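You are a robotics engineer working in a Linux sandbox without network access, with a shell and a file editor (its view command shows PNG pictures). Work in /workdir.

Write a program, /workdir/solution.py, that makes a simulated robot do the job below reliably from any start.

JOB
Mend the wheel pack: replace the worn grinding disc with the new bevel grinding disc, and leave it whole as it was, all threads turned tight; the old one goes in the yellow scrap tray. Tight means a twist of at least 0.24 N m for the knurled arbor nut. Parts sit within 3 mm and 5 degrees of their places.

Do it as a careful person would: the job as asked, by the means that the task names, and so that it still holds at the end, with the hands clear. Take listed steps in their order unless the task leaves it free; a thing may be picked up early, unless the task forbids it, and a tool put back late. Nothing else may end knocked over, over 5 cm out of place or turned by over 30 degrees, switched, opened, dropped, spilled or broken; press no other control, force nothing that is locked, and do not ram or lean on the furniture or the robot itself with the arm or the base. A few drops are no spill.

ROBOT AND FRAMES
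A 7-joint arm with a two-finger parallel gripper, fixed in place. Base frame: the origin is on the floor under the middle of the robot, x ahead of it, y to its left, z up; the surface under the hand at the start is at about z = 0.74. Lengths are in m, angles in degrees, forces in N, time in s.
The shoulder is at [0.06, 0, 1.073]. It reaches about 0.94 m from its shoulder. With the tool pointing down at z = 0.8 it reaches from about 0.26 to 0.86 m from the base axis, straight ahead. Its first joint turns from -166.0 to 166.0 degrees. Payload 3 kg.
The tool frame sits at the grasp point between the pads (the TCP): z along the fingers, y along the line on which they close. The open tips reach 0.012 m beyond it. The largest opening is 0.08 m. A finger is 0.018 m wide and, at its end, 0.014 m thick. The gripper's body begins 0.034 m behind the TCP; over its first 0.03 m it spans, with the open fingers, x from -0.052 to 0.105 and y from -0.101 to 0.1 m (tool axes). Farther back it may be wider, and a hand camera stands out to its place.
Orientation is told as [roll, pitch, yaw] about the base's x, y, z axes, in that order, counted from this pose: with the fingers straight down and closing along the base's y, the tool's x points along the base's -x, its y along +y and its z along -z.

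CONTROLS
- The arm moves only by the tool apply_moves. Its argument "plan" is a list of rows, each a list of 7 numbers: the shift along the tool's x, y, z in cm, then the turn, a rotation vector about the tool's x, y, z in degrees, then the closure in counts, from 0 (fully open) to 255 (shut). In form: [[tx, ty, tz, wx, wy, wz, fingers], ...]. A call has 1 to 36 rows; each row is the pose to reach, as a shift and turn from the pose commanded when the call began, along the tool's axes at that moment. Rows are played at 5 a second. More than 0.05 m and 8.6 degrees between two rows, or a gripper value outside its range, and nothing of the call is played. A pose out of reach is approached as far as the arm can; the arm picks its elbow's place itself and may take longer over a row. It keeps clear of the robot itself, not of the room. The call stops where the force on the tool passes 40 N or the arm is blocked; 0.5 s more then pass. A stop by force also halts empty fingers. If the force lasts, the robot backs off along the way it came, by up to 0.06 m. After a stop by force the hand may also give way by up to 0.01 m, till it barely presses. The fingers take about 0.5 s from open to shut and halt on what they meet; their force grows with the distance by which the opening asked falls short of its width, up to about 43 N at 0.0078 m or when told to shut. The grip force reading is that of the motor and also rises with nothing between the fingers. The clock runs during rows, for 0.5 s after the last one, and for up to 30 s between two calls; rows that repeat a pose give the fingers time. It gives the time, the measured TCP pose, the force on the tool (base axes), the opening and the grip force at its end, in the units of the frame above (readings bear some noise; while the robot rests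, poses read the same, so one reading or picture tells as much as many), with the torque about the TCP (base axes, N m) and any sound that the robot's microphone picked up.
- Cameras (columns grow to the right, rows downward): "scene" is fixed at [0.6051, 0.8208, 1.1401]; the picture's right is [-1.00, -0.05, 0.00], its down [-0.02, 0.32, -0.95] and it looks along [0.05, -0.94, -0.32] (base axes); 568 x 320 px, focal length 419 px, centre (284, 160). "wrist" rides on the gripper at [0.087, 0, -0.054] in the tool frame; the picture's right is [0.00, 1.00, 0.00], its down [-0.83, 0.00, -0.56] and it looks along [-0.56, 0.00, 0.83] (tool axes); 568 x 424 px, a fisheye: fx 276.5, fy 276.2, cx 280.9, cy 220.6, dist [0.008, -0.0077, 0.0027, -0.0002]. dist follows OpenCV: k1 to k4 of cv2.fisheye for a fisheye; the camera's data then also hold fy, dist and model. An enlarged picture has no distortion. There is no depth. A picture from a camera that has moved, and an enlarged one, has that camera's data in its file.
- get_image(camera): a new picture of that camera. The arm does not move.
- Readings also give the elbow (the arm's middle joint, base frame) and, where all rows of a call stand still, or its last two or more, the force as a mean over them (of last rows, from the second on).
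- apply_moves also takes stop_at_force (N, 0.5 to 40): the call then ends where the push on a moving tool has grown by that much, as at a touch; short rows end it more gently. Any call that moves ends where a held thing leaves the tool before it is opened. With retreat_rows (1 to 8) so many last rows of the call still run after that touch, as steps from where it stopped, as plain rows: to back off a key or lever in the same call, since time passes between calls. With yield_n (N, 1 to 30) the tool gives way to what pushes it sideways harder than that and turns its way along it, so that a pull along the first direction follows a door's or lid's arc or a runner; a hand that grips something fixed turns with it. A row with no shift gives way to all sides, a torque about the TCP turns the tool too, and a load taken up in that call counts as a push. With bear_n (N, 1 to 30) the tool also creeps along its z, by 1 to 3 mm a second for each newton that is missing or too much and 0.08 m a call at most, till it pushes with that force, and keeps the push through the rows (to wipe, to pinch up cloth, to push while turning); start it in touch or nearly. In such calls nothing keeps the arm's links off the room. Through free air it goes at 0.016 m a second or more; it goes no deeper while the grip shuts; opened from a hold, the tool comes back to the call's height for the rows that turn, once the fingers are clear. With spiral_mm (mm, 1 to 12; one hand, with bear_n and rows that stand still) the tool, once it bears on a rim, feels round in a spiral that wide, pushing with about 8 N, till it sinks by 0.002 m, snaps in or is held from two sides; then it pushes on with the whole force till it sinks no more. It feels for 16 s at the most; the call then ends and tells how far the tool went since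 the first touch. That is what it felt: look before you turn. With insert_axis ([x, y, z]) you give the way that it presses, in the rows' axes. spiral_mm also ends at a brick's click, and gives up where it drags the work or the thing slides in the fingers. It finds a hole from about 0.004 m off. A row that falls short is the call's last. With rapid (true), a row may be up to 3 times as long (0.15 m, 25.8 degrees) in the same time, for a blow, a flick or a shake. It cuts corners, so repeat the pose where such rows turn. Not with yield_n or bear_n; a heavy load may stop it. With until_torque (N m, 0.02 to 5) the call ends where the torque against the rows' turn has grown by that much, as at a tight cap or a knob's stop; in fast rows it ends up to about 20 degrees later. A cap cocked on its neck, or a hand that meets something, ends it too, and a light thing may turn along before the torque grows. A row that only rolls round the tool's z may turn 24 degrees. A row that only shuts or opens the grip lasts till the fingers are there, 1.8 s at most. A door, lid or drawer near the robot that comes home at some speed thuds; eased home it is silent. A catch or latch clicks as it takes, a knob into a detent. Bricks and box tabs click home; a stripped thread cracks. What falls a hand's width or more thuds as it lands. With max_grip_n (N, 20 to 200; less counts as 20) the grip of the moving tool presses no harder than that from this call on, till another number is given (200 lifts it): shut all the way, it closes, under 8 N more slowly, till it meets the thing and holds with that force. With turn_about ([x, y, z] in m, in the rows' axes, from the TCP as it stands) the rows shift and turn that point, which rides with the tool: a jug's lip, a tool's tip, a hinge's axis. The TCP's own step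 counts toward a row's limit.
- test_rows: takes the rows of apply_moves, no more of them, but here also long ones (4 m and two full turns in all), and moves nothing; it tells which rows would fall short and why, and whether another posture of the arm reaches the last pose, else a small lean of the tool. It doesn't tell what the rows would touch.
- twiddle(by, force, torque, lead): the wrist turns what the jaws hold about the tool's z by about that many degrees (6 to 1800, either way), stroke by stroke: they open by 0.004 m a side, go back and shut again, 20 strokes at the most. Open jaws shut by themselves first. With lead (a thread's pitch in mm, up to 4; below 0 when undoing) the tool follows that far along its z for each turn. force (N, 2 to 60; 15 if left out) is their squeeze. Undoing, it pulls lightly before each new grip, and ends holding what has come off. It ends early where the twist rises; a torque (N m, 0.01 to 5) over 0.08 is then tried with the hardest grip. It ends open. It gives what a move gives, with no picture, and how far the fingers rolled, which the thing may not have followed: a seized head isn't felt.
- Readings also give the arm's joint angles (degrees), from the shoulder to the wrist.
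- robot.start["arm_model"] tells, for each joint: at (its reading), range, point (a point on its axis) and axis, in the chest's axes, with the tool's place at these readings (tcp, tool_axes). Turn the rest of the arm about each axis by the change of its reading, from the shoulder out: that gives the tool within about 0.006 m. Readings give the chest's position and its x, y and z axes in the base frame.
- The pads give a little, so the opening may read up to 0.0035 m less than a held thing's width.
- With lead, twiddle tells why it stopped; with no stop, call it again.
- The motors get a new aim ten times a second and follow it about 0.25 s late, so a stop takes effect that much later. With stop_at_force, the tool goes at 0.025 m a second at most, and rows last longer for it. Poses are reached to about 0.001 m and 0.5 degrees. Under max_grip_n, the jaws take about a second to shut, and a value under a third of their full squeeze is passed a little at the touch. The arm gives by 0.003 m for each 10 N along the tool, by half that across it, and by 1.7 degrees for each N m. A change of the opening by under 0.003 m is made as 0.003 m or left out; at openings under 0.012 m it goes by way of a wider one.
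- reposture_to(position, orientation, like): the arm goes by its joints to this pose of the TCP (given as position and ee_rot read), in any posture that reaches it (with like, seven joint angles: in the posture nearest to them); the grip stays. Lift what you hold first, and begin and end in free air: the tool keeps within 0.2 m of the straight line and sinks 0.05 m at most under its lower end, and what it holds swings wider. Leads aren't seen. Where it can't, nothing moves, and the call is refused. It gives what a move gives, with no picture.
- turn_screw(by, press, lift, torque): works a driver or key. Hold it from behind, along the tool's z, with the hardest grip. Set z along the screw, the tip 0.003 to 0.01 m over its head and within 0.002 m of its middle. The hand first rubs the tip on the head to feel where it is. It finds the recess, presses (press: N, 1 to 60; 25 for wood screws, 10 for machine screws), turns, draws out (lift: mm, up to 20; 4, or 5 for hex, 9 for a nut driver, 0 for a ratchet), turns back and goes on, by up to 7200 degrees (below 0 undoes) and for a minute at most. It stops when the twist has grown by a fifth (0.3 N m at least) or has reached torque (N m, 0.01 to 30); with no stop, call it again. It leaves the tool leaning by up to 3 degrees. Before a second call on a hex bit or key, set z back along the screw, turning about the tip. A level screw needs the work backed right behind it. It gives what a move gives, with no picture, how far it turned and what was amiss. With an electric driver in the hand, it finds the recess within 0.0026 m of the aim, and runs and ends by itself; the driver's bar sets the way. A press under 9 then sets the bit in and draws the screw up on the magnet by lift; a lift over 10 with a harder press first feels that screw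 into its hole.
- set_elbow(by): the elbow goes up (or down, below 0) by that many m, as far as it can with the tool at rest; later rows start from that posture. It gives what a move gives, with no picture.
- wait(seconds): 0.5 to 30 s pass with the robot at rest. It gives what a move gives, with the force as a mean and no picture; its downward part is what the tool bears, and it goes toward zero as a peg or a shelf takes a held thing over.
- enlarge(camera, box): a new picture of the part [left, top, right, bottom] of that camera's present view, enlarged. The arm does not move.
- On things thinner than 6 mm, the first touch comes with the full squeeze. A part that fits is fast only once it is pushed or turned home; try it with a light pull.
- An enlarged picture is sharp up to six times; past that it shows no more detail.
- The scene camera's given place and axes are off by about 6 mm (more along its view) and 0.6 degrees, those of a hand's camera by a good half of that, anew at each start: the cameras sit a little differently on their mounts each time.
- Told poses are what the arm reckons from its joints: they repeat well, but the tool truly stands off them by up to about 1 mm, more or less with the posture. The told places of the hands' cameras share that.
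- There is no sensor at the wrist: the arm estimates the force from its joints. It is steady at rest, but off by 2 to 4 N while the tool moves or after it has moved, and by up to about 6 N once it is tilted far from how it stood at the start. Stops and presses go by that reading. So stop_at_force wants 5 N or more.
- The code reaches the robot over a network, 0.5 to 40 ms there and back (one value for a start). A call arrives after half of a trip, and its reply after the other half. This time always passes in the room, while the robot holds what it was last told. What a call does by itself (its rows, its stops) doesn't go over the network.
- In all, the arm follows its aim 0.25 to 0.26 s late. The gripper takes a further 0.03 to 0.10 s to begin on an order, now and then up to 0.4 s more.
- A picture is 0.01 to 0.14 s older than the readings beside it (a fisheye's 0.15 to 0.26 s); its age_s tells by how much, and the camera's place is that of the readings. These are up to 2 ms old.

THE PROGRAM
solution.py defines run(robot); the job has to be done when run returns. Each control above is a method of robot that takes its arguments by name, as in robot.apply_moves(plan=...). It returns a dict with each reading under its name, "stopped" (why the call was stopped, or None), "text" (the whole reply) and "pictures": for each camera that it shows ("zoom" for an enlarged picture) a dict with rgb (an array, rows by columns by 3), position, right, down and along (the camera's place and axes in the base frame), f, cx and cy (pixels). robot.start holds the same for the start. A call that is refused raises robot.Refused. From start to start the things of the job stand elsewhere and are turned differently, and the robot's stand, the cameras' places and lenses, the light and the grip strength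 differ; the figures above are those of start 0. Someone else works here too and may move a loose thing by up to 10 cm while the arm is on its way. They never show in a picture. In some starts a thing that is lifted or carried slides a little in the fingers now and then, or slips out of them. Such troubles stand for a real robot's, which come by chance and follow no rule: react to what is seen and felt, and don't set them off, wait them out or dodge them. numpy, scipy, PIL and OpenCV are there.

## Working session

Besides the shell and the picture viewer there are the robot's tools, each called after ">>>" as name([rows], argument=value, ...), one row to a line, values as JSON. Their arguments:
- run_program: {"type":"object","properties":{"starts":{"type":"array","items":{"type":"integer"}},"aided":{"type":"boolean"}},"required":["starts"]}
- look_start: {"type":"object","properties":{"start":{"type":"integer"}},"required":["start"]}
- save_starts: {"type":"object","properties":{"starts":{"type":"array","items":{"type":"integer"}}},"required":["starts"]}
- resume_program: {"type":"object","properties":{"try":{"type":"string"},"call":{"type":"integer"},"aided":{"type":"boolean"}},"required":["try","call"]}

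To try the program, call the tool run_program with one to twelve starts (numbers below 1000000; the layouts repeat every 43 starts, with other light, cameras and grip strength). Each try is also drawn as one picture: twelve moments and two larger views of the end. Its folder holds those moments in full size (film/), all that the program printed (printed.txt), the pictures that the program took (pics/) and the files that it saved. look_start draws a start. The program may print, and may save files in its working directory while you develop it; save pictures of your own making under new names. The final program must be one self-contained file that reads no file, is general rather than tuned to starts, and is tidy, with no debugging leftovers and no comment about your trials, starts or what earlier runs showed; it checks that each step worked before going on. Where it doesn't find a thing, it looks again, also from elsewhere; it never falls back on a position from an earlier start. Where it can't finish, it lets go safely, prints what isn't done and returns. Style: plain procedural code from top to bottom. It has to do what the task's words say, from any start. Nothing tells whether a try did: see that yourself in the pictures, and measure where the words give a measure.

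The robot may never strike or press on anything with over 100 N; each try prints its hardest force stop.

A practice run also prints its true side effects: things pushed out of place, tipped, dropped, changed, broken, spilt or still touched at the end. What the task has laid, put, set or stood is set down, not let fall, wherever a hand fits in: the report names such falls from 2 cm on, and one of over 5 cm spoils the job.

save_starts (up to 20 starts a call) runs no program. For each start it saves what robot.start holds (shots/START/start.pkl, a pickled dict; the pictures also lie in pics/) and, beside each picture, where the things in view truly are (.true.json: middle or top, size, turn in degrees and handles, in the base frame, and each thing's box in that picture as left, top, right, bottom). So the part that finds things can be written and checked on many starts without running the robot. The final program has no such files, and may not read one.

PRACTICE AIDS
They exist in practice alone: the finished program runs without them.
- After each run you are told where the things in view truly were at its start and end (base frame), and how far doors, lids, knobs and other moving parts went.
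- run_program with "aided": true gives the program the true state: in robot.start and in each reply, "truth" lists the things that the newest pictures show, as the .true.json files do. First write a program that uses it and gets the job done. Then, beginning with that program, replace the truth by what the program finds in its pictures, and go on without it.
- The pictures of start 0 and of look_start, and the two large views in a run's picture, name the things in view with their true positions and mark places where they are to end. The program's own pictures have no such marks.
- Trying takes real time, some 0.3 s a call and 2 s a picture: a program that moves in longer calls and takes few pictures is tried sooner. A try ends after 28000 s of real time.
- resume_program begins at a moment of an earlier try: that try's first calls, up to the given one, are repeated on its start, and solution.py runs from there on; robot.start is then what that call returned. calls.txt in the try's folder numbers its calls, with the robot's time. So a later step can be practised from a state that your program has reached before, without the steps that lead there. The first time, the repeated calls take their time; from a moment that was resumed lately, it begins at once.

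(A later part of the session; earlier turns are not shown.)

```bash
cd /workdir && cat src/a_head.py src/b_move.py src/e_plan.py
```

```text
"""Mends the wheel pack: nut and flange off, worn disc into the scrap tray, new disc on, flange and nut back."""

from collections import namedtuple
from itertools import islice

import cv2
import numpy as np
from scipy import ndimage, optimize
from scipy.spatial.transform import Rotation

TABLE = 0.74
TRAY_FLOOR = TABLE + 0.004
STUD_TOP = TABLE + 0.164
THREAD_START = TABLE + 0.1585   # height of the nut's foot where its thread takes
CRUISE = STUD_TOP + 0.041       # TCP height at which a held part clears the wheel pack
PITCH = 1.75                    # of the stud's thread, in mm
DEGREES_PER_M = 360000 / PITCH  # the nut's turn for its way along the stud
TIGHT = 0.24                    # N m
SHOULDER = np.array([0.06, 0.0, 1.073])
UPPER_ARM, FOREARM = 0.327, 0.393
STRETCH = 0.714                 # farthest distance of the wrist from the shoulder
MID_SPIN = 45                   # yaw, counted from straight outward, at the middle of the last joint's range
TURNING_LEAN = -33              # the hand's greatest lean toward its camera with the fingertips at the table
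UP = np.array([0.0, 0.0, 1.0])
DOWNWARD = np.diag([-1.0, 1.0, -1.0])
CELL = 0.002                    # grid of the views from above
SHUT = 255
YELLOW = -0.4                   # a pixel is yellow where its "blue" channel lies under this

# A round part is seen by its circular edges. A ring is (radius, height over the part's foot, slopes of
# the normals of the faces that meet there, picture channel, sign of its outward step or 0 for either).
# "face" is a radius on its upper face, "width" the opening that holds it, "hold" the TCP's height over
# its foot, and "seat" the height of its foot in the pack.
NUT = dict(name="arbor nut", radius=0.017, height=0.017, width=0.0331, hold=0.0145, seat=TABLE + 0.148,
           face=0.012, colour="grey",
           rings=[(0.0169, 0.0166, (0, 90), "grey", 1), (0.01695, 0.0001, (-90, 0), "grey", 1),
                  (0.00625, 0.0162, (135,), "grey", 1), (0.007, 0.017, (90, 135), "grey", 1),
                  (0.00625, 0.0014, (-135,), "grey", 1), (0.0076, 0, (-135, -90), "grey", 1)])
FLANGE = dict(name="clamp flange", radius=0.0185, height=0.012, width=0.0355, hold=0.0135, seat=TABLE + 0.136,
              face=0.015, colour="grey",
              rings=[(0.0186, 0.0004, (-90, 0), "grey", 0), (0.0181, 0.012, (0, 90), "grey", 0),
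                     (0.01865, 0.0114, (0,), "grey", -1), (0.0115, 0.012, (90,), "grey", 0),
                     (0.0102, 0.0108, (180,), "grey", 1), (0.0115, 0, (-90,), "grey", 0),
                     (0.0102, 0.0012, (-180,), "grey", 1)])
WORN = dict(name="worn disc", radius=0.027, height=0.014, width=0.0528, hold=0.013, seat=TABLE + 0.122,
            face=0.021, colour="grey",
            rings=[(0.027, 0, (-90, 0), "grey", 0), (0.027, 0.0086, (0, 46), "grey", 0),
                   (0.0213, 0.014, (46, 90), "grey", 0), (0.0161, 0.014, (90,), "grey", -1),
                   (0.02, 0, (-90,), "grey", -1)])
NEW = dict(name="new disc", radius=0.027, height=0.014, width=0.0528, hold=0.0135, seat=TABLE + 0.122,
           face=0.021, colour="yellow",
           rings=[(0.027, 0, (-90, 0), "blue", 1), (0.027, 0.0086, (0, 46), "blue", 1),
                  (0.0213, 0.014, (46, 90), "blue", 1), (0.0161, 0.014, (90,), "blue", -1),
                  (0.02, 0, (-90,), "blue", -1)])
NUT_HOME = dict(NUT, rings=[(0.0168, 0.0166, (0, 90), "grey", 1), (0.0179, 0, (-90, 0), "grey", 1),
                            (0.00514, 0.016, (90,), "grey", -1)])
SPACER = dict(name="purple spacer", radius=0.028, height=0.018, seat=TABLE + 0.104,
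              face=0.014, colour="purple", covers=[(0.017, h) for h in (0.004, 0.009, 0.018)],
              rings=[(0.02815, -0.0005, (0, 90), "red", -1), (0.0283, -0.0037, (-35, 0), "red", -1),
                     (0.02325, 0, (90,), "red", 1), (0.0159, 0.018, (0, 90), "blue", -1)])

Sighting = namedtuple("Sighting", "foot axis share cam")

state = {}


class Setback(Exception):
    """A step did not work; it may be tried again."""


# ---------------------------------------------------------------- moving

def unit(vector):
    return vector / np.linalg.norm(vector)


def angle_between(a, b):
    return np.degrees(np.arccos(np.clip(a @ b, -1, 1)))


def swing(a, b):
    """The shortest rotation that takes the unit vector a to b."""
    across = np.cross(a, b)
    return Rotation.from_rotvec(across / (np.linalg.norm(across) + 1e-12) * np.radians(angle_between(a, b))).as_matrix()


def turned(axis, degrees):
    return Rotation.from_euler(axis, degrees, degrees=True).as_matrix()


def azimuth(point):
    return np.degrees(np.arctan2(point[1], point[0] - SHOULDER[0]))


def distance_out(point):
    return np.hypot(point[1], point[0] - SHOULDER[0])


def polar(distance, degrees, z):
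    return np.array([SHOULDER[0] + distance * np.cos(np.radians(degrees)), distance * np.sin(np.radians(degrees)), z])


def at_height(point, z):
    return np.array([point[0], point[1], z])


def tool_axes(yaw, pointing=-UP):
    return swing(-UP, pointing) @ turned("z", yaw) @ DOWNWARD


def yaw_of(axes, near):
    """The tool's yaw, counted within half a turn of a given one."""
    spin = tool_axes(0, axes[:, 2]).T @ axes
    return near + (-np.degrees(np.arctan2(spin[1, 0], spin[0, 0])) - near + 180) % 360 - 180


def note(reply):
    """Keeps the readings of a reply."""
    state["tcp"] = np.array(reply["position"])
    state["axes"] = Rotation.from_euler("xyz", reply["ee_rot"], degrees=True).as_matrix() @ DOWNWARD
    state["joints"] = reply["joint angles"]
    state["elbow"] = np.array(reply["elbow"])
    state["opening"] = reply["opening"]
    state["twist"] = reply["ft_torque"][2]
    return reply


def check_hold():
    """Raises if the part that should be in the fingers has left them."""
    part = state["held"]
    if part and state["opening"] < part["width"] - 0.008:
        state["held"] = None
        state["tumbled"].add(part["name"])
        state["places"][part["name"]], state["lies"][part["name"]] = at_height(state["tcp"], TABLE), UP
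        raise Setback(f"the {part['name']} slipped out of the fingers")


def path_to(position, axes, step):
    """The poses on a straight way from the tool's pose to another, turning within the last joint's range."""
    start, first = state["tcp"], state["axes"]
    yaw = yaw_of(first, azimuth(start) - state["joints"][6])
    spin = 0 if axes is first else yaw_of(axes, azimuth(position) + MID_SPIN) - yaw
    turn = abs(spin) + 1.5 * angle_between(first[:, 2], axes[:, 2])
    count = int(max(np.linalg.norm(position - start) / step, turn / 7.5)) + 1
    return [(start + share * (position - start),
             tool_axes(yaw + share * spin, unit(first[:, 2] + share * (axes[:, 2] - first[:, 2]))))
            for share in np.arange(1, count + 1) / count]


def rows_for(path):
    # Rows count from the pose last commanded, round which the readings scatter a little.
    near = np.linalg.norm(state["aim"] - state["tcp"]) < 0.0015
    base = (state["aim"] + state["tcp"]) / 2 if near else state["tcp"]
    return [[*(100 * (position - base) @ state["axes"]).tolist(),
             *Rotation.from_matrix(state["axes"].T @ axes).as_rotvec(degrees=True).tolist(), state["grip"]]
            for position, axes in path]


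def within_reach(position, axes):
    """Whether the arm can come down to a pose from above it."""
    path = path_to(at_height(position, max(CRUISE, state["tcp"][2])), axes, 0.04)[::-4][::-1]
    path += [(at_height(position, z), axes) for z in np.linspace(CRUISE, position[2], 4)]
    return "would fall short" not in state["robot"].test_rows(plan=rows_for(path))


def move(position, axes, step=0.04, force=None):
    """Goes straight to a pose. With a force, it ends at a touch and tells whether there was one."""
    path = path_to(position, axes, step)
    unknown_ground = np.linalg.norm((position - state.get("arbor", position))[:2]) > 0.4
    options = {"stop_at_force": force or 15} if force or unknown_ground else {}
    for done in range(0, len(path), 22):
        plan = rows_for(path[done:done + 22])
        state["aim"] = path[done + len(plan) - 1][0]
        stopped = note(state["robot"].apply_moves(plan=plan, **options))["stopped"]
        check_hold()
        if stopped and force:
            return True
        if stopped or np.linalg.norm(state["aim"] - state["tcp"]) > 0.008:
            raise Setback(f"a move was cut short ({stopped or 'out of reach'})")
    return False


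def move_exactly(position, axes):
    """Goes to a pose and takes out what the first move left of the error."""
    move(position, axes, 0.02)
    if np.linalg.norm(state["tcp"] - position) > 0.0007 or angle_between(state["axes"][:, 2], axes[:, 2]) > 0.4:
        move(position, axes)


def raise_elbow():
    """Brings the elbow back above the arm where turning the hand has swung it aside."""
    left = unit(np.cross(UP, state["tcp"] - SHOULDER))
    if abs((state["elbow"] - SHOULDER) @ left) > 0.05:
        note(state["robot"].set_elbow(by=0.3))
        check_hold()


def untangle():
    """Takes the arm back to its plain posture, high above the table, if it has wound itself up."""
    if abs(state["joints"][2]) < 70 and abs(state["joints"][4]) < 100:
        return
    heading = azimuth(state["tcp"])
    move(state["tcp"], tool_axes(heading))
    move(polar(np.clip(distance_out(state["tcp"]), 0.45, 0.6), heading, 1.04), state["axes"])
    try:
        note(state["robot"].reposture_to(position=polar(0.45, heading, 1.06).tolist(), orientation=[0, 0, heading],
                                         like=[heading, -15, 0, 135, 0, 60, 0]))
    except state["robot"].Refused:
        # A stretched arm leaves the elbow less room to stray.
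        move(polar(0.65, heading, 1.04), state["axes"])
        note(state["robot"].set_elbow(by=0.3))
    check_hold()


def travel(position, axes):
    """Goes to a pose by way of the free air above the things on the table."""
    if state["tcp"][2] < CRUISE - 0.005:
        move(at_height(state["tcp"], CRUISE), state["axes"], 0.03)
    untangle()
    above = at_height(position, max(position[2], CRUISE))
    if np.linalg.norm(above - state["tcp"]) > 0.002 or np.abs(axes - state["axes"]).max() > 0.02:
        move(above, axes)
    raise_elbow()
    if position[2] < CRUISE:
        move(position, axes, 0.03)


def counts(opening):
    return int(np.clip(SHUT * (1 - opening / 0.08), 0, SHUT))


def set_opening(opening):
    state["grip"] = counts(opening)
    note(state["robot"].apply_moves(plan=[[0, 0, 0, 0, 0, 0, state["grip"]]]))


def back_off():
    """Takes the hand up into free air; it keeps hold of a part that it carries."""
    if not state["held"] and state["opening"] < 0.07:
        set_opening(state["opening"] + 0.009 if state["grip"] == SHUT else state["opening"])
    if state["tcp"][2] < CRUISE:
        move(at_height(state["tcp"], CRUISE), state["axes"], 0.01)


# ---------------------------------------------------------------- what is in the hand's way

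def post(middle, radius, low, high):
    """Points on an upright cylinder."""
    rims = [(radius, z) for z in np.arange(high, low, -0.005)] + [(r, high) for r in np.arange(0, radius, 0.004)]
    return np.array([(middle[0] + r * np.cos(t), middle[1] + r * np.sin(t), z)
                     for r, z in rims for t in np.linspace(0, 2 * np.pi, int(1 + 1400 * r), endpoint=False)])


def sheet(corner, first, second, spacing):
    """Points on a parallelogram."""
    a, b = (np.linspace(0, 1, int(np.linalg.norm(side) / spacing) + 2) for side in (first, second))
    return (corner + a[:, None, None] * first + b[None, :, None] * second).reshape(-1, 3)


def map_board(cams, around, half):
    """Notes the peg board and its pegs, if the pictures show it."""
    grid = ground(around, TABLE + 0.008, half)
    middle, angle, score = match_sides([from_above(cam, "grey", grid) for cam in cams], grid,
                                       rectangle(0.232, 0.161), range(0, 180, 3), 0.25)
    if score > 0.55:
        along, across, _ = turned("z", angle).T
        top = at_height(middle, TABLE + 0.008)
        pegs = [top + x * along + y * across for x in (-0.078, 0, 0.078) for y in (-0.043, 0.043)]
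        plate = sheet(top - 0.118 * along - 0.083 * across, 0.236 * along, 0.166 * across, 0.005)
        state["things"]["board"] = (plate, 0.001)
        state["things"]["collars"] = (np.vstack([post(peg, 0.015, top[2], TABLE + 0.014) for peg in pegs]), 0.005)
        state["things"]["pegs"] = (np.vstack([post(peg, 0.005, top[2], TABLE + 0.024) for peg in pegs]), 0.007)


def map_tray(cams, around, half):
    """Notes the scrap tray, and tells whether the pictures show it."""
    grid = ground(around, TABLE + 0.028, half)
    views = [np.clip(-from_above(cam, "blue", grid), 0.1, 0.8) for cam in cams]
    middle, angle, score = match_sides(views, grid, rectangle(0.14, 0.12), range(0, 180, 4), 0.4)
    if len(cams) == 1:
        # A wall that is seen from outside widens the outline down to its foot.
        eye = (cams[0]["position"] - at_height(middle, TABLE)) @ turned("z", angle)
        sides = [(axis, offset - weight * max(-weight * eye[axis] - abs(offset), 0) * 0.028 / eye[2], 0, length, weight)
                 for axis, offset, _, length, weight in rectangle(0.14, 0.12)]
        middle, angle, score = match_sides(views, grid, sides, angle + np.arange(-4, 5, 2), 0.4)
    if score < 0.5:
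        return False
    turn = turned("z", angle)
    state["tray"] = (at_height(middle, TRAY_FLOOR), turn)
    corners = [at_height(middle, TABLE) + turn @ (0.067 * x, 0.057 * y, 0)
               for x, y in ((-1, -1), (1, -1), (1, 1), (-1, 1))]
    walls = [sheet(corners[i - 1], corners[i] - corners[i - 1], 0.028 * UP, 0.005) for i in range(4)]
    state["things"]["tray"] = (np.vstack(walls), 0.008)
    return True


def map_leaflet(cams):
    """Notes the sloping leaflet behind the arbor by its lower edge, if the pictures show it."""
    heading = azimuth(state["arbor"])
    grid = ground(polar(distance_out(state["arbor"]) + 0.2, heading, 0), TABLE + 0.005, 0.45)
    middle, angle, score = match_sides([from_above(cam, "grey", grid) for cam in cams], grid,
                                       [(0, 0, 0, 0.4, 1), (0, 0, 0.27, 0.1, -2), (0, 0, -0.27, 0.1, -2)],
                                       heading + np.arange(-44, 45, 2), 0.25)
    if score > 0.55:
        back, across, _ = turned("z", angle).T
        face = sheet(at_height(middle, TABLE) - 0.22 * across, 0.44 * across, 0.175 * back + 0.265 * UP, 0.012)
        state["things"]["leaflet"] = (face, 0.025)


def map_cap(cams, around):
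    """Notes the blue cap that stands near the leaflet, if the pictures show it."""
    grid = ground(around, TABLE + 0.018, 0.4)
    blue = np.mean([(from_above(cam, "blue", grid) > 0.3) & (from_above(cam, "red", grid) < -0.3) for cam in cams], 0)
    blue = ring_mean(blue, 0, 0.014)
    if blue.max() > 0.45:
        peak = grid.reshape(-1, 3)[blue.argmax()]
        middle = grid[(blue > 0.7 * blue.max()) & (np.linalg.norm(grid - peak, axis=2) < 0.04)].mean(0)
        state["things"]["cap"] = (post(middle, 0.014, TABLE, TABLE + 0.038), 0.015)


def hand_boxes(opening):
    """Lowest and highest corners of the boxes that hold one half of the hand, in the tool's axes."""
    half = opening / 2
    return np.array([((-0.009, half, 0), (0.009, half + 0.015, 0.012)),
                     ((-0.01, half, -0.012), (0.01, half + 0.019, 0)),
                     ((-0.012, half, -0.034), (0.012, half + 0.032, -0.012)),
                     ((-0.036, 0, -0.13), (0.04, 0.104, -0.034)),
                     ((-0.052, 0, -0.13), (0, 0.104, -0.043)),
                     ((0.04, 0, -0.12), (0.106, 0.05, -0.052)),
                     ((0.04, 0, -0.12), (0.125, 0.05, -0.068))])


def lowest_of_hand(axes, opening):
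    """How far the hand reaches down below the TCP."""
    boxes = hand_boxes(opening)
    down = -axes[2]
    return np.max(np.max(boxes * (down[0], abs(down[1]), down[2]), 1).sum(1))


def wrist_of(tcp, axes):
    """The point of the tool's axis at the wrist, and the wrist's middle."""
    neck = tcp - 0.207 * axes[:, 2]
    out = neck - SHOULDER
    return neck, neck - 0.088 * unit(out - (out @ axes[:, 2]) * axes[:, 2])


def strain(tcp, axes):
    """A cost for how near a pose takes the arm to its full stretch, or the wrist to a contortion."""
    out = wrist_of(tcp, axes)[1] - SHOULDER
    stretch = np.linalg.norm(out)
    if stretch > STRETCH:
        return np.inf
    at_wrist = np.arccos((FOREARM ** 2 + stretch ** 2 - UPPER_ARM ** 2) / (2 * FOREARM * stretch))
    slope = np.arcsin(out[2] / stretch) - at_wrist - np.radians(12)
    inward = axes[:, 2] @ (np.sin(slope) * unit(at_height(out, 0)) - np.cos(slope) * UP)
    sideways = np.degrees(np.arctan2(axes[:, 2] @ unit(np.cross(UP, out)), max(inward, 0) + 0.1))
    spin = yaw_of(axes, azimuth(tcp) + MID_SPIN) - azimuth(tcp) + sideways
    return (80 * max(stretch - 0.7, 0) + 15 * max(0.1 - inward, 0) + 100 * max(-0.1 - inward, 0)
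            + (sideways / 40) ** 2 + max(abs(spin - MID_SPIN) - 145, 0))


def gap_to(points, tcp, axes, opening):
    """Least distance of the hand and the forearm from the points; below 0 where one lies inside."""
    local = (points - tcp) @ axes
    local[:, 1] = np.abs(local[:, 1])
    gaps = []
    for low, high in hand_boxes(opening):
        outside = np.maximum(low - local, local - high)
        gaps.append(np.min(np.linalg.norm(np.maximum(outside, 0), axis=1) + np.minimum(outside.max(1), 0)))
    neck, wrist = wrist_of(tcp, axes)
    left = unit(np.cross(UP, wrist - SHOULDER))
    elbow = wrist + 0.3 * unit(SHOULDER + 0.13 * UP - wrist)
    for a, b, radius in ((tcp - 0.15 * axes[:, 2], neck, 0.055), (neck, wrist, 0.052),
                         (wrist, elbow, 0.052), (wrist + 0.035 * left, elbow + 0.035 * left, 0.045)):
        share = np.clip((points - a) @ (b - a) / ((b - a) @ (b - a)), 0, 1)
        gaps.append(np.linalg.norm(points - a - share[:, None] * (b - a), axis=1).min() - radius)
    return min(gaps)


def obstacles(part):
    """What the hand must keep clear of while it handles a part: (points, the gap wished for)."""
    arbor = state["arbor"]
    stack = np.vstack([post(arbor, 0.028, TABLE, FLANGE["seat"]), post(arbor, 0.018, FLANGE["seat"], STUD_TOP)])
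    things = [*state["things"].values(), (post(arbor, 0.062, TABLE, TABLE + 0.016), 0.001), (stack, 0.02)]
    for other in (NUT, FLANGE, WORN, NEW):
        place = state["places"][other["name"]]
        if other is not part and not on_arbor(place):
            things.append((post(place, other["radius"], TABLE, place[2] + other["height"]), 0.01))
    return things


def cheapest(choices, things, opening):
    """Of the choices (cost, TCP, axes), the cheapest once the arm's stretch and the hand's room are counted in."""
    best = (35.0, None, None)
    for cost, tcp, axes in choices:
        if cost >= best[0]:
            break
        if tcp[2] - lowest_of_hand(axes, opening) < TABLE:
            continue
        cost += strain(tcp, axes)
        way_in = (tcp, tcp - 0.06 * axes[:, 2])
        for points, wished in things:
            if cost >= best[0]:
                break
            near = points[np.linalg.norm(points - tcp, axis=1) < 0.2 + 2 * (points[:, 2] - TABLE)]
            if len(near):
                gap = min(gap_to(near, position, axes, opening) for position in way_in)
                cost += 4 * np.clip(1 - gap / wished, 0, 1) ** 2 + (10 - 2500 * gap if gap < 0 else 0)
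        if cost < best[0]:
            best = (cost, tcp, axes)
    return best[1:]


def best_pose(choices, opening, part):
    """The cheapest of the choices that the arm can take: its TCP and axes."""
    choices = sorted(choices, key=lambda choice: choice[0])
    things = obstacles(part)
    for _ in range(15):
        tcp, axes = cheapest(choices, things, opening)
        if tcp is None:
            break
        if within_reach(tcp, axes):
            return tcp, axes
        choices = [choice for choice in choices if np.abs(choice[2] - axes).max() > 0.1]
    raise Setback(f"the hand has no room or reach at the {part['name']}'s place")


def hand_poses(place, lean, pointing=-UP):
    """The hand's turns about a direction, with a lean that lifts its camera's side: (cost, axes)."""
    return [(abs(spin) / 150, tool_axes(azimuth(place) + spin, pointing) @ turned("y", lean))
            for spin in range(-100, 191, 10)]


def rim_grips(part, foot, axis, leans):
    """The grips (cost, TCP, axes) on a part that lies on a face, for the given leans (cost, degrees)."""
    choices = []
    for cost, lean in leans:
        cos, sin = np.cos(np.radians(lean)), abs(np.sin(np.radians(lean)))
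        for more, axes in hand_poses(foot, lean, -axis):
            for shallow in (0, 0.0015, 0.003):
                height = max(part["hold"], 0.0135) + 0.012 * (cos - 1) + 0.009 * sin + shallow
                tcp = foot + 0.01 * axis - axes[:, 2] * (height - 0.01) / cos
                choices.append((cost + more + 1000 * shallow, tcp, axes))
    return sorted(choices, key=lambda choice: choice[0])


def plan_grip(part, foot, axis):
    """TCP and axes for taking a loose part by its rim; unless it lies right side up, so that it can be turned up."""
    if abs(axis[2]) < 0.6:
        heading = np.degrees(np.arctan2(axis[1], axis[0]))
        choices = []
        for cost, about, lean in ((0, 180, -33), (1, 180, -20), (2, 0, 45), (3, 180, 0), (4, 0, 30), (8, 0, 0)):
            axes = tool_axes(heading + about) @ turned("y", lean)
            choices.append((cost, foot + 0.01 * axis - 0.005 * axes[:, 2], axes))
    elif axis[2] < 0:
        leans = [(0, TURNING_LEAN), (12, 0), (14, 15), (14, -15), (15, 30)]
        choices = rim_grips(part, foot + part["height"] * axis, -axis, leans)
    else:
        choices = rim_grips(part, foot, axis, [(3 + abs(lean) / 8 if lean else 0, lean) for lean in range(-30, 31, 5)])
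    return best_pose(choices, part["width"] + 0.013, part)


def fit_for_turning(part, spots):
    """The first few of the spots at which the hand has room to take a part that lies upside down and turn it."""
    things, opening = obstacles(part), part["width"] + 0.013
    fit = (spot for spot in spots
           if cheapest(rim_grips(part, spot[1], UP, [(31, TURNING_LEAN)]), things, opening)[0] is not None)
    return list(islice(fit, 3))


def plan_release(part, spots):
    """TCP and axes for setting the held part on one of the spots (cost, place).

    It goes down right side up if the hand can lean that far, else on its edge, else upside down.
    """
    offset, axis = state["in hand"]
    slant = np.degrees(np.arctan2(axis[0], -axis[2]))
    tilts = [(3 + abs(tilt) / 8 if tilt else 0, tilt) for tilt in range(-40, 41, 5)]
    tilts += [(10, 91), (10, -91), (18, 180), (18, -180)]
    choices = []
    for cost, tilt in tilts:
        for more, axes in hand_poses(spots[0][1], slant - tilt):
            foot, rise = axes @ offset, (axes @ axis)[2]
            depth = part["radius"] * abs(np.sin(np.radians(tilt))) + part["height"] * max(-rise, 0) - foot[2]
            fall = max(lowest_of_hand(axes, part["width"]) - depth, 0)
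            if fall < 0.012:
                shift = (-foot[0], -foot[1], depth + fall + 0.001)
                choices += [(cost + more + 400 * fall + extra, spot + shift, axes) for extra, spot in spots]
    return best_pose(choices, part["width"] + 0.009, part)
```

```bash
cd /workdir && cat src/g_job.py
```

```text
# ---------------------------------------------------------------- handling the parts

def close_on(part, foot, axis):
    """Grips a part that lies at the given pose."""
    set_opening(0)
    if abs(state["opening"] - part["width"]) > 0.0016:
        raise Setback(f"the fingers did not close on the {part['name']}")
    state["held"] = part
    state["in hand"] = ((foot - state["tcp"]) @ state["axes"] * (1, 0, 1), axis @ state["axes"])


def release(part):
    """Opens the fingers a little and leaves the part where it is."""
    state["held"] = None
    foot, axis = (state["axes"] @ vector for vector in state["in hand"])
    state["places"][part["name"]] = state["tcp"] + foot
    state["lies"][part["name"]] = unit(at_height(axis, 0)) if abs(axis[2]) < 0.5 else np.sign(axis[2]) * UP
    set_opening(part["width"] + 0.009)


def reach_down(tcp, axes):
    """Lowers the open fingers round a part."""
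    move_exactly(tcp - 0.025 * axes[:, 2], axes)
    if move(tcp, axes, 0.004, force=7) and np.linalg.norm(state["tcp"] - tcp) > 0.003:
        raise Setback("the fingers met something on their way down")


def turn_nut(degrees, force, torque):
    """Turns the nut stroke by stroke, following its thread. Gives why that ended early, or None."""
    way, arbor, height = 1 if degrees > 0 else -1, state["arbor"], state["places"][NUT["name"]][2]
    if state["opening"] > NUT["width"] + 0.004:
        # A stroke takes half a turn; from here it stays clear of the last joint's ends.
        move(at_height(arbor, height + NUT["hold"] + 0.001), tool_axes(azimuth(arbor) + MID_SPIN + 90 * way))
    height = np.clip(height - degrees / DEGREES_PER_M, NUT["seat"], THREAD_START)
    state["places"][NUT["name"]] = at_height(arbor, height)
    state["grip"] = counts(NUT["width"] + 0.016)
    stopped = note(state["robot"].twiddle(by=round(degrees), force=force, lead=way * PITCH, torque=torque))["stopped"]
    if not stopped and np.linalg.norm((state["tcp"] - arbor)[:2]) > 0.0025:
        raise Setback("the nut turns off centre")
    return stopped


def follows_pull():
    """Tries the nut with a light pull, and lets it go again if it stays on its thread."""
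    set_opening(0)
    stays = move(state["tcp"] + 0.006 * UP, state["axes"], 0.001, force=6)
    if stays:
        set_opening(NUT["width"] + 0.016)
    return not stays


def unscrew(seated):
    """Turns the nut that lies between the fingers off its thread, and holds it.

    A seated nut is broken loose first; one that may only rest on the thread's start is first turned in a little.
    """
    stopped = turn_nut(-360, 30, 1.0) if seated else turn_nut(180, 20, 0.3)
    for _ in range(8):
        if stopped:
            break
        left = (THREAD_START - state["places"][NUT["name"]][2]) * DEGREES_PER_M + 150
        stopped = turn_nut(-min(left, 680), 30, 0.3)
        if "come off" in (stopped or "") or left < 680 and follows_pull():
            return
    raise Setback(f"the nut has not come off ({stopped or 'it stays on its thread'})")


def lift_off(part):
    """Lifts the held part clear of the stud."""
    if move(at_height(state["tcp"], max(STUD_TOP + 0.022, state["tcp"][2])), state["axes"], 0.004, force=12):
        state["held"] = None
        raise Setback(f"the {part['name']} sticks on the arbor")
    state["places"][part["name"]] = at_height(state["arbor"], TABLE)
    move(at_height(state["tcp"], CRUISE), state["axes"])


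def take_off(part):
    """Takes the topmost part off the arbor."""
    spin = MID_SPIN - 90 if part is NUT else 0
    set_opening(part["width"] + 0.014)
    foot = over_pack(spin)
    seated = abs(foot[2] - part["seat"]) < 0.003
    state["places"][part["name"]] = at_height(state["arbor"], part["seat"] if seated else foot[2])
    reach_down(state["places"][part["name"]] + part["hold"] * UP, tool_axes(azimuth(state["arbor"]) + spin))
    if part is NUT:
        unscrew(seated)
    close_on(part, state["tcp"] - part["hold"] * UP, UP)
    lift_off(part)


def hover_over(part, foot, axis):
    """Takes the hand close over a loose part. Gives the TCP and axes of the grip, and the part's foot and axis."""
    for _ in range(3):
        tcp, axes = plan_grip(part, foot, axis)
        travel(tcp - 0.06 * axes[:, 2], axes)
        seen = sight(part, foot, 0.01, [axis, -axis])
        if not seen:
            break
        before, middle = middle_of(part, foot, axis), middle_of(part, *seen[:2])
        if abs(seen.axis[2]) == 1 and middle[2] < TABLE + 0.003 + part["height"] / 2:
            middle = along_sight(seen.cam, middle, TABLE + part["height"] / 2)
        if np.linalg.norm(middle - before) < 0.006 and angle_between(axis, seen.axis) < 10:
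            return tcp + middle - before, axes, foot + middle - before, axis
        foot, axis = seen[:2]
    raise Setback(f"the {part['name']} is no longer where it was")


def pick_up(part):
    """Picks a loose part up."""
    set_opening(part["width"] + 0.013)
    foot, axis = find_loose(part)
    if on_arbor(foot) and axis[2] > 0.99 and foot[2] < STUD_TOP - 0.002:
        state["places"][part["name"]] = foot
        take_off(part)
        return
    map_board([state["wide"]], foot, 0.35)
    map_cap([state["wide"]], foot)
    tcp, axes, foot, axis = hover_over(part, foot, axis)
    tcp[2] = max(tcp[2], TABLE + 0.0005 + lowest_of_hand(axes, part["width"] + 0.013))
    reach_down(tcp, axes)
    close_on(part, foot, axis)
    if on_arbor(foot):
        lift_off(part)
    else:
        move(tcp - 0.05 * axes[:, 2], axes, 0.015)


def fetch(part):
    if state["held"] is part:
        return
    if on_arbor(state["places"][part["name"]]):
        take_off(part)
    else:
        pick_up(part)


def set_down(part, spots):
    """Sets the held part down on the best of the spots and draws the hand back."""
    measure_hold(part)
    tcp, axes = plan_release(part, spots)
    travel(tcp + 0.04 * UP, axes)
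    move_exactly(tcp + 0.025 * UP, axes)
    move(tcp - 0.004 * UP, axes, 0.002, force=6)
    if state["tcp"][2] > tcp[2] + 0.012:
        raise Setback(f"the {part['name']} met something on its way down")
    release(part)
    move(state["tcp"] - 0.06 * axes[:, 2], axes, 0.02)


def find_room(part):
    """Looks for bare pieces of the table for the held part; if it must go down upside down, with room to turn it."""
    axis = state["in hand"][1]
    for z, aside in ((CRUISE, 0), (1.02, 0), (1.02, -15), (1.02, 15)):
        look_from(state["arbor"], 0.14, z, aside=aside)
        spots = bare_spots(wide_view())
        if axis[2] > 0 and axis[0] < 0.4:
            spots = fit_for_turning(part, spots[::3])
        if spots:
            return spots[:12]
    raise Setback("no bare piece of table is in sight")


def lay_aside(part):
    """Lays a part on a bare piece of the table, and takes it anew until it lies right side up."""
    for _ in range(4):
        fetch(part)
        set_down(part, find_room(part))
        if state["lies"][part["name"]][2] > 0.9:
            seen = sight(part, at_height(state["places"][part["name"]], TABLE), 0.012, [UP, -UP]) or find_loose(part)
            state["places"][part["name"]], state["lies"][part["name"]] = seen[:2]
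            if seen[1][2] > 0.9:
                return
    raise Setback(f"the {part['name']} does not lie right side up")


def lies_in_tray(part, foot, axis):
    middle, turn = state["tray"]
    return np.all(np.abs((middle_of(part, foot, axis) - middle) @ turn) < (0.06, 0.05, 0.032))


def scrap(part):
    """Lays a part in the scrap tray."""
    try:
        fetch(part)
    except Setback as setback:
        # What has slipped into the tray may lie too close to a wall to be taken again and set down.
        back_off()
        if state["held"] or on_arbor(state["places"][part["name"]]) or not lies_in_tray(part, *find_loose(part)):
            raise
        print(f"The {part['name']} stays where it has fallen into the tray, since {setback}.")
        return
    if angle_between(state["in hand"][1], -UP) > 45:
        lay_aside(part)
        fetch(part)
    find_tray()
    middle, turn = state["tray"]
    set_down(part, [(40 * np.hypot(x, y), middle + turn @ (x, y, 0))
                    for x in np.linspace(-0.033, 0.033, 7) for y in np.linspace(-0.023, 0.023, 5)])
    seen = sight(part, at_height(state["places"][part["name"]], TRAY_FLOOR), 0.012, [UP, -UP]) or find_loose(part)
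    if not lies_in_tray(part, *seen[:2]):
        raise Setback(f"the {part['name']} does not lie in the tray")


def lower_onto_pack(part, spin, rest):
    """Brings a part over the stud and lowers it until its foot stands at the height of its rest."""
    fetch(part)
    straight = measure_hold(part)
    if straight:
        over_pack(spin)
        straight = measure_hold(part)
    if not straight:
        lay_aside(part)
        raise Setback(f"the {part['name']} sat askew in the fingers")
    offset = state["in hand"][0]
    axes = tool_axes(azimuth(state["arbor"]) + spin)
    move_exactly(at_height(state["arbor"], STUD_TOP + 0.006) - axes @ offset, axes)
    move(at_height(state["arbor"], rest - 0.003) - axes @ offset, axes, 0.003, force=8)
    for _ in range(4):
        if state["tcp"][2] - offset[2] < rest + 0.003:
            return
        note(state["robot"].apply_moves(plan=[[0, 0, 0, 0, 0, 0, SHUT]] * 5, bear_n=8, spiral_mm=2))
        check_hold()
    raise Setback(f"the {part['name']} did not go down on the arbor")


def mount(part):
    """Slides a part on to the arbor and checks that it is seated."""
    lower_onto_pack(part, 0, part["seat"])
    release(part)
    if abs(over_pack()[2] - part["seat"]) > 0.0025:
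        raise Setback(f"the {part['name']} is not seated")


def screw_on():
    """Starts the nut on the stud, turns it down on to the flange and checks that it is there."""
    lower_onto_pack(NUT, MID_SPIN + 135, THREAD_START)
    note(state["robot"].apply_moves(plan=[[0, 0, 0, 0, 0, 7.5 * row, SHUT] for row in range(1, 9)], bear_n=6))
    offset = state["in hand"][0]
    if state["tcp"][2] - offset[2] < THREAD_START - 0.007:
        state["in hand"] = (offset - NUT["height"] * UP, UP)
        state["tumbled"].add(NUT["name"])
        raise Setback("the nut slides past its thread, so it is upside down")
    state["held"] = None
    height = THREAD_START
    for _ in range(3):
        state["places"][NUT["name"]] = at_height(state["arbor"], height)
        # It stops a little short of the flange, since a stroke against the seat could drag the arbor round.
        degrees = (height - NUT["seat"]) * DEGREES_PER_M - 75
        calls = int(degrees / 540) + 1
        for _ in range(calls):
            if turn_nut(degrees / calls, 20, 0.2):
                break
        set_opening(NUT["width"] + 0.014)
        height = over_pack(MID_SPIN + 90)[2]
        if abs(height - NUT["seat"]) < 0.0018:
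            return
        if not NUT["seat"] < height < THREAD_START - 0.002:
            break
        reach_down(at_height(state["arbor"], height + NUT["hold"]), state["axes"])
    raise Setback("the nut has not gone down on to the flange")


def roll(degrees):
    """Turns the tool on the spot, and gives the twist that it feels then."""
    note(state["robot"].apply_moves(plan=[[0, 0, 0, 0, 0, degrees, state["grip"]]]))
    return state["twist"]


def tighten():
    """Turns the nut on in small steps until the twist is well past what counts as tight."""
    set_opening(NUT["width"] + 0.014)
    over_pack(110)
    reach_down(at_height(state["arbor"], NUT["seat"] + NUT["hold"]), tool_axes(azimuth(state["arbor"]) + 110))
    idle = np.median([roll(2) for _ in range(5)])
    close_on(NUT, at_height(state["arbor"], NUT["seat"]), UP)
    state["held"] = None
    twists = [0.0]
    for _ in range(80):
        twists.append(roll(2) - idle)
        # Once it is tight, a twist that has stopped growing means that the whole arbor turns along.
        stalled = np.sum(np.array(twists) > 1.3 * TIGHT) > 7
        if min(twists[-2:]) > 1.7 * TIGHT or stalled and twists[-1] > 1.5 * TIGHT:
            break
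    # The drop of the reading on letting go is a second measure of the twist; the lower one counts.
    loaded = state["twist"]
    set_opening(NUT["width"] + 0.014)
    twist = min(twists[-1], loaded - state["twist"])
    move(at_height(state["tcp"], CRUISE), state["axes"], 0.02)
    if twist < 1.25 * TIGHT:
        raise Setback("the nut is not tight yet")
    print(f"The nut is tight: {twist:.2f} N m.")


def check_result():
    """Looks at the pack and the tray once more, and leaves the hand high above the table."""
    if abs(over_pack()[2] - NUT["seat"]) > 0.0025:
        raise Setback("the pack does not have its old height")
    find_tray()
    if not lies_in_tray(WORN, *find_loose(WORN)):
        scrap(WORN)
    look_from(state["arbor"], 0.2, 1.08)


# ---------------------------------------------------------------- the job

def see_through(step, *parts):
    """Does a step, anew after each setback. Tells whether it has worked."""
    for attempt in range(12):
        try:
            if attempt:
                back_off()
            step(*parts)
            return True
        except (Setback, state["robot"].Refused, ValueError, cv2.error) as setback:
            print(f"Setback: {setback}.")
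    return False


def run(robot):
    state.clear()
    state.update({"robot": robot, "held": None, "grip": 0, "aim": np.zeros(3), "things": {}, "lies": {},
                  "tumbled": set(), "camera places": []})
    note(robot.start)
    steps = [("find the things of the job", survey),
             ("take the nut off", lay_aside, NUT),
             ("take the flange off", lay_aside, FLANGE),
             ("put the worn disc in the scrap tray", scrap, WORN),
             ("fit the new disc", mount, NEW),
             ("put the flange back", mount, FLANGE),
             ("screw the nut on", screw_on),
             ("tighten the nut", tighten),
             ("check the result", check_result)]
    for number, (_, step, *parts) in enumerate(steps):
        if not see_through(step, *parts):
            if state["held"]:
                see_through(lay_aside, state["held"])
            see_through(back_off)
            print("Not done: " + "; ".join(text for text, *_ in steps[number:]) + ".")
            return
    print("The wheel pack is mended.")
```

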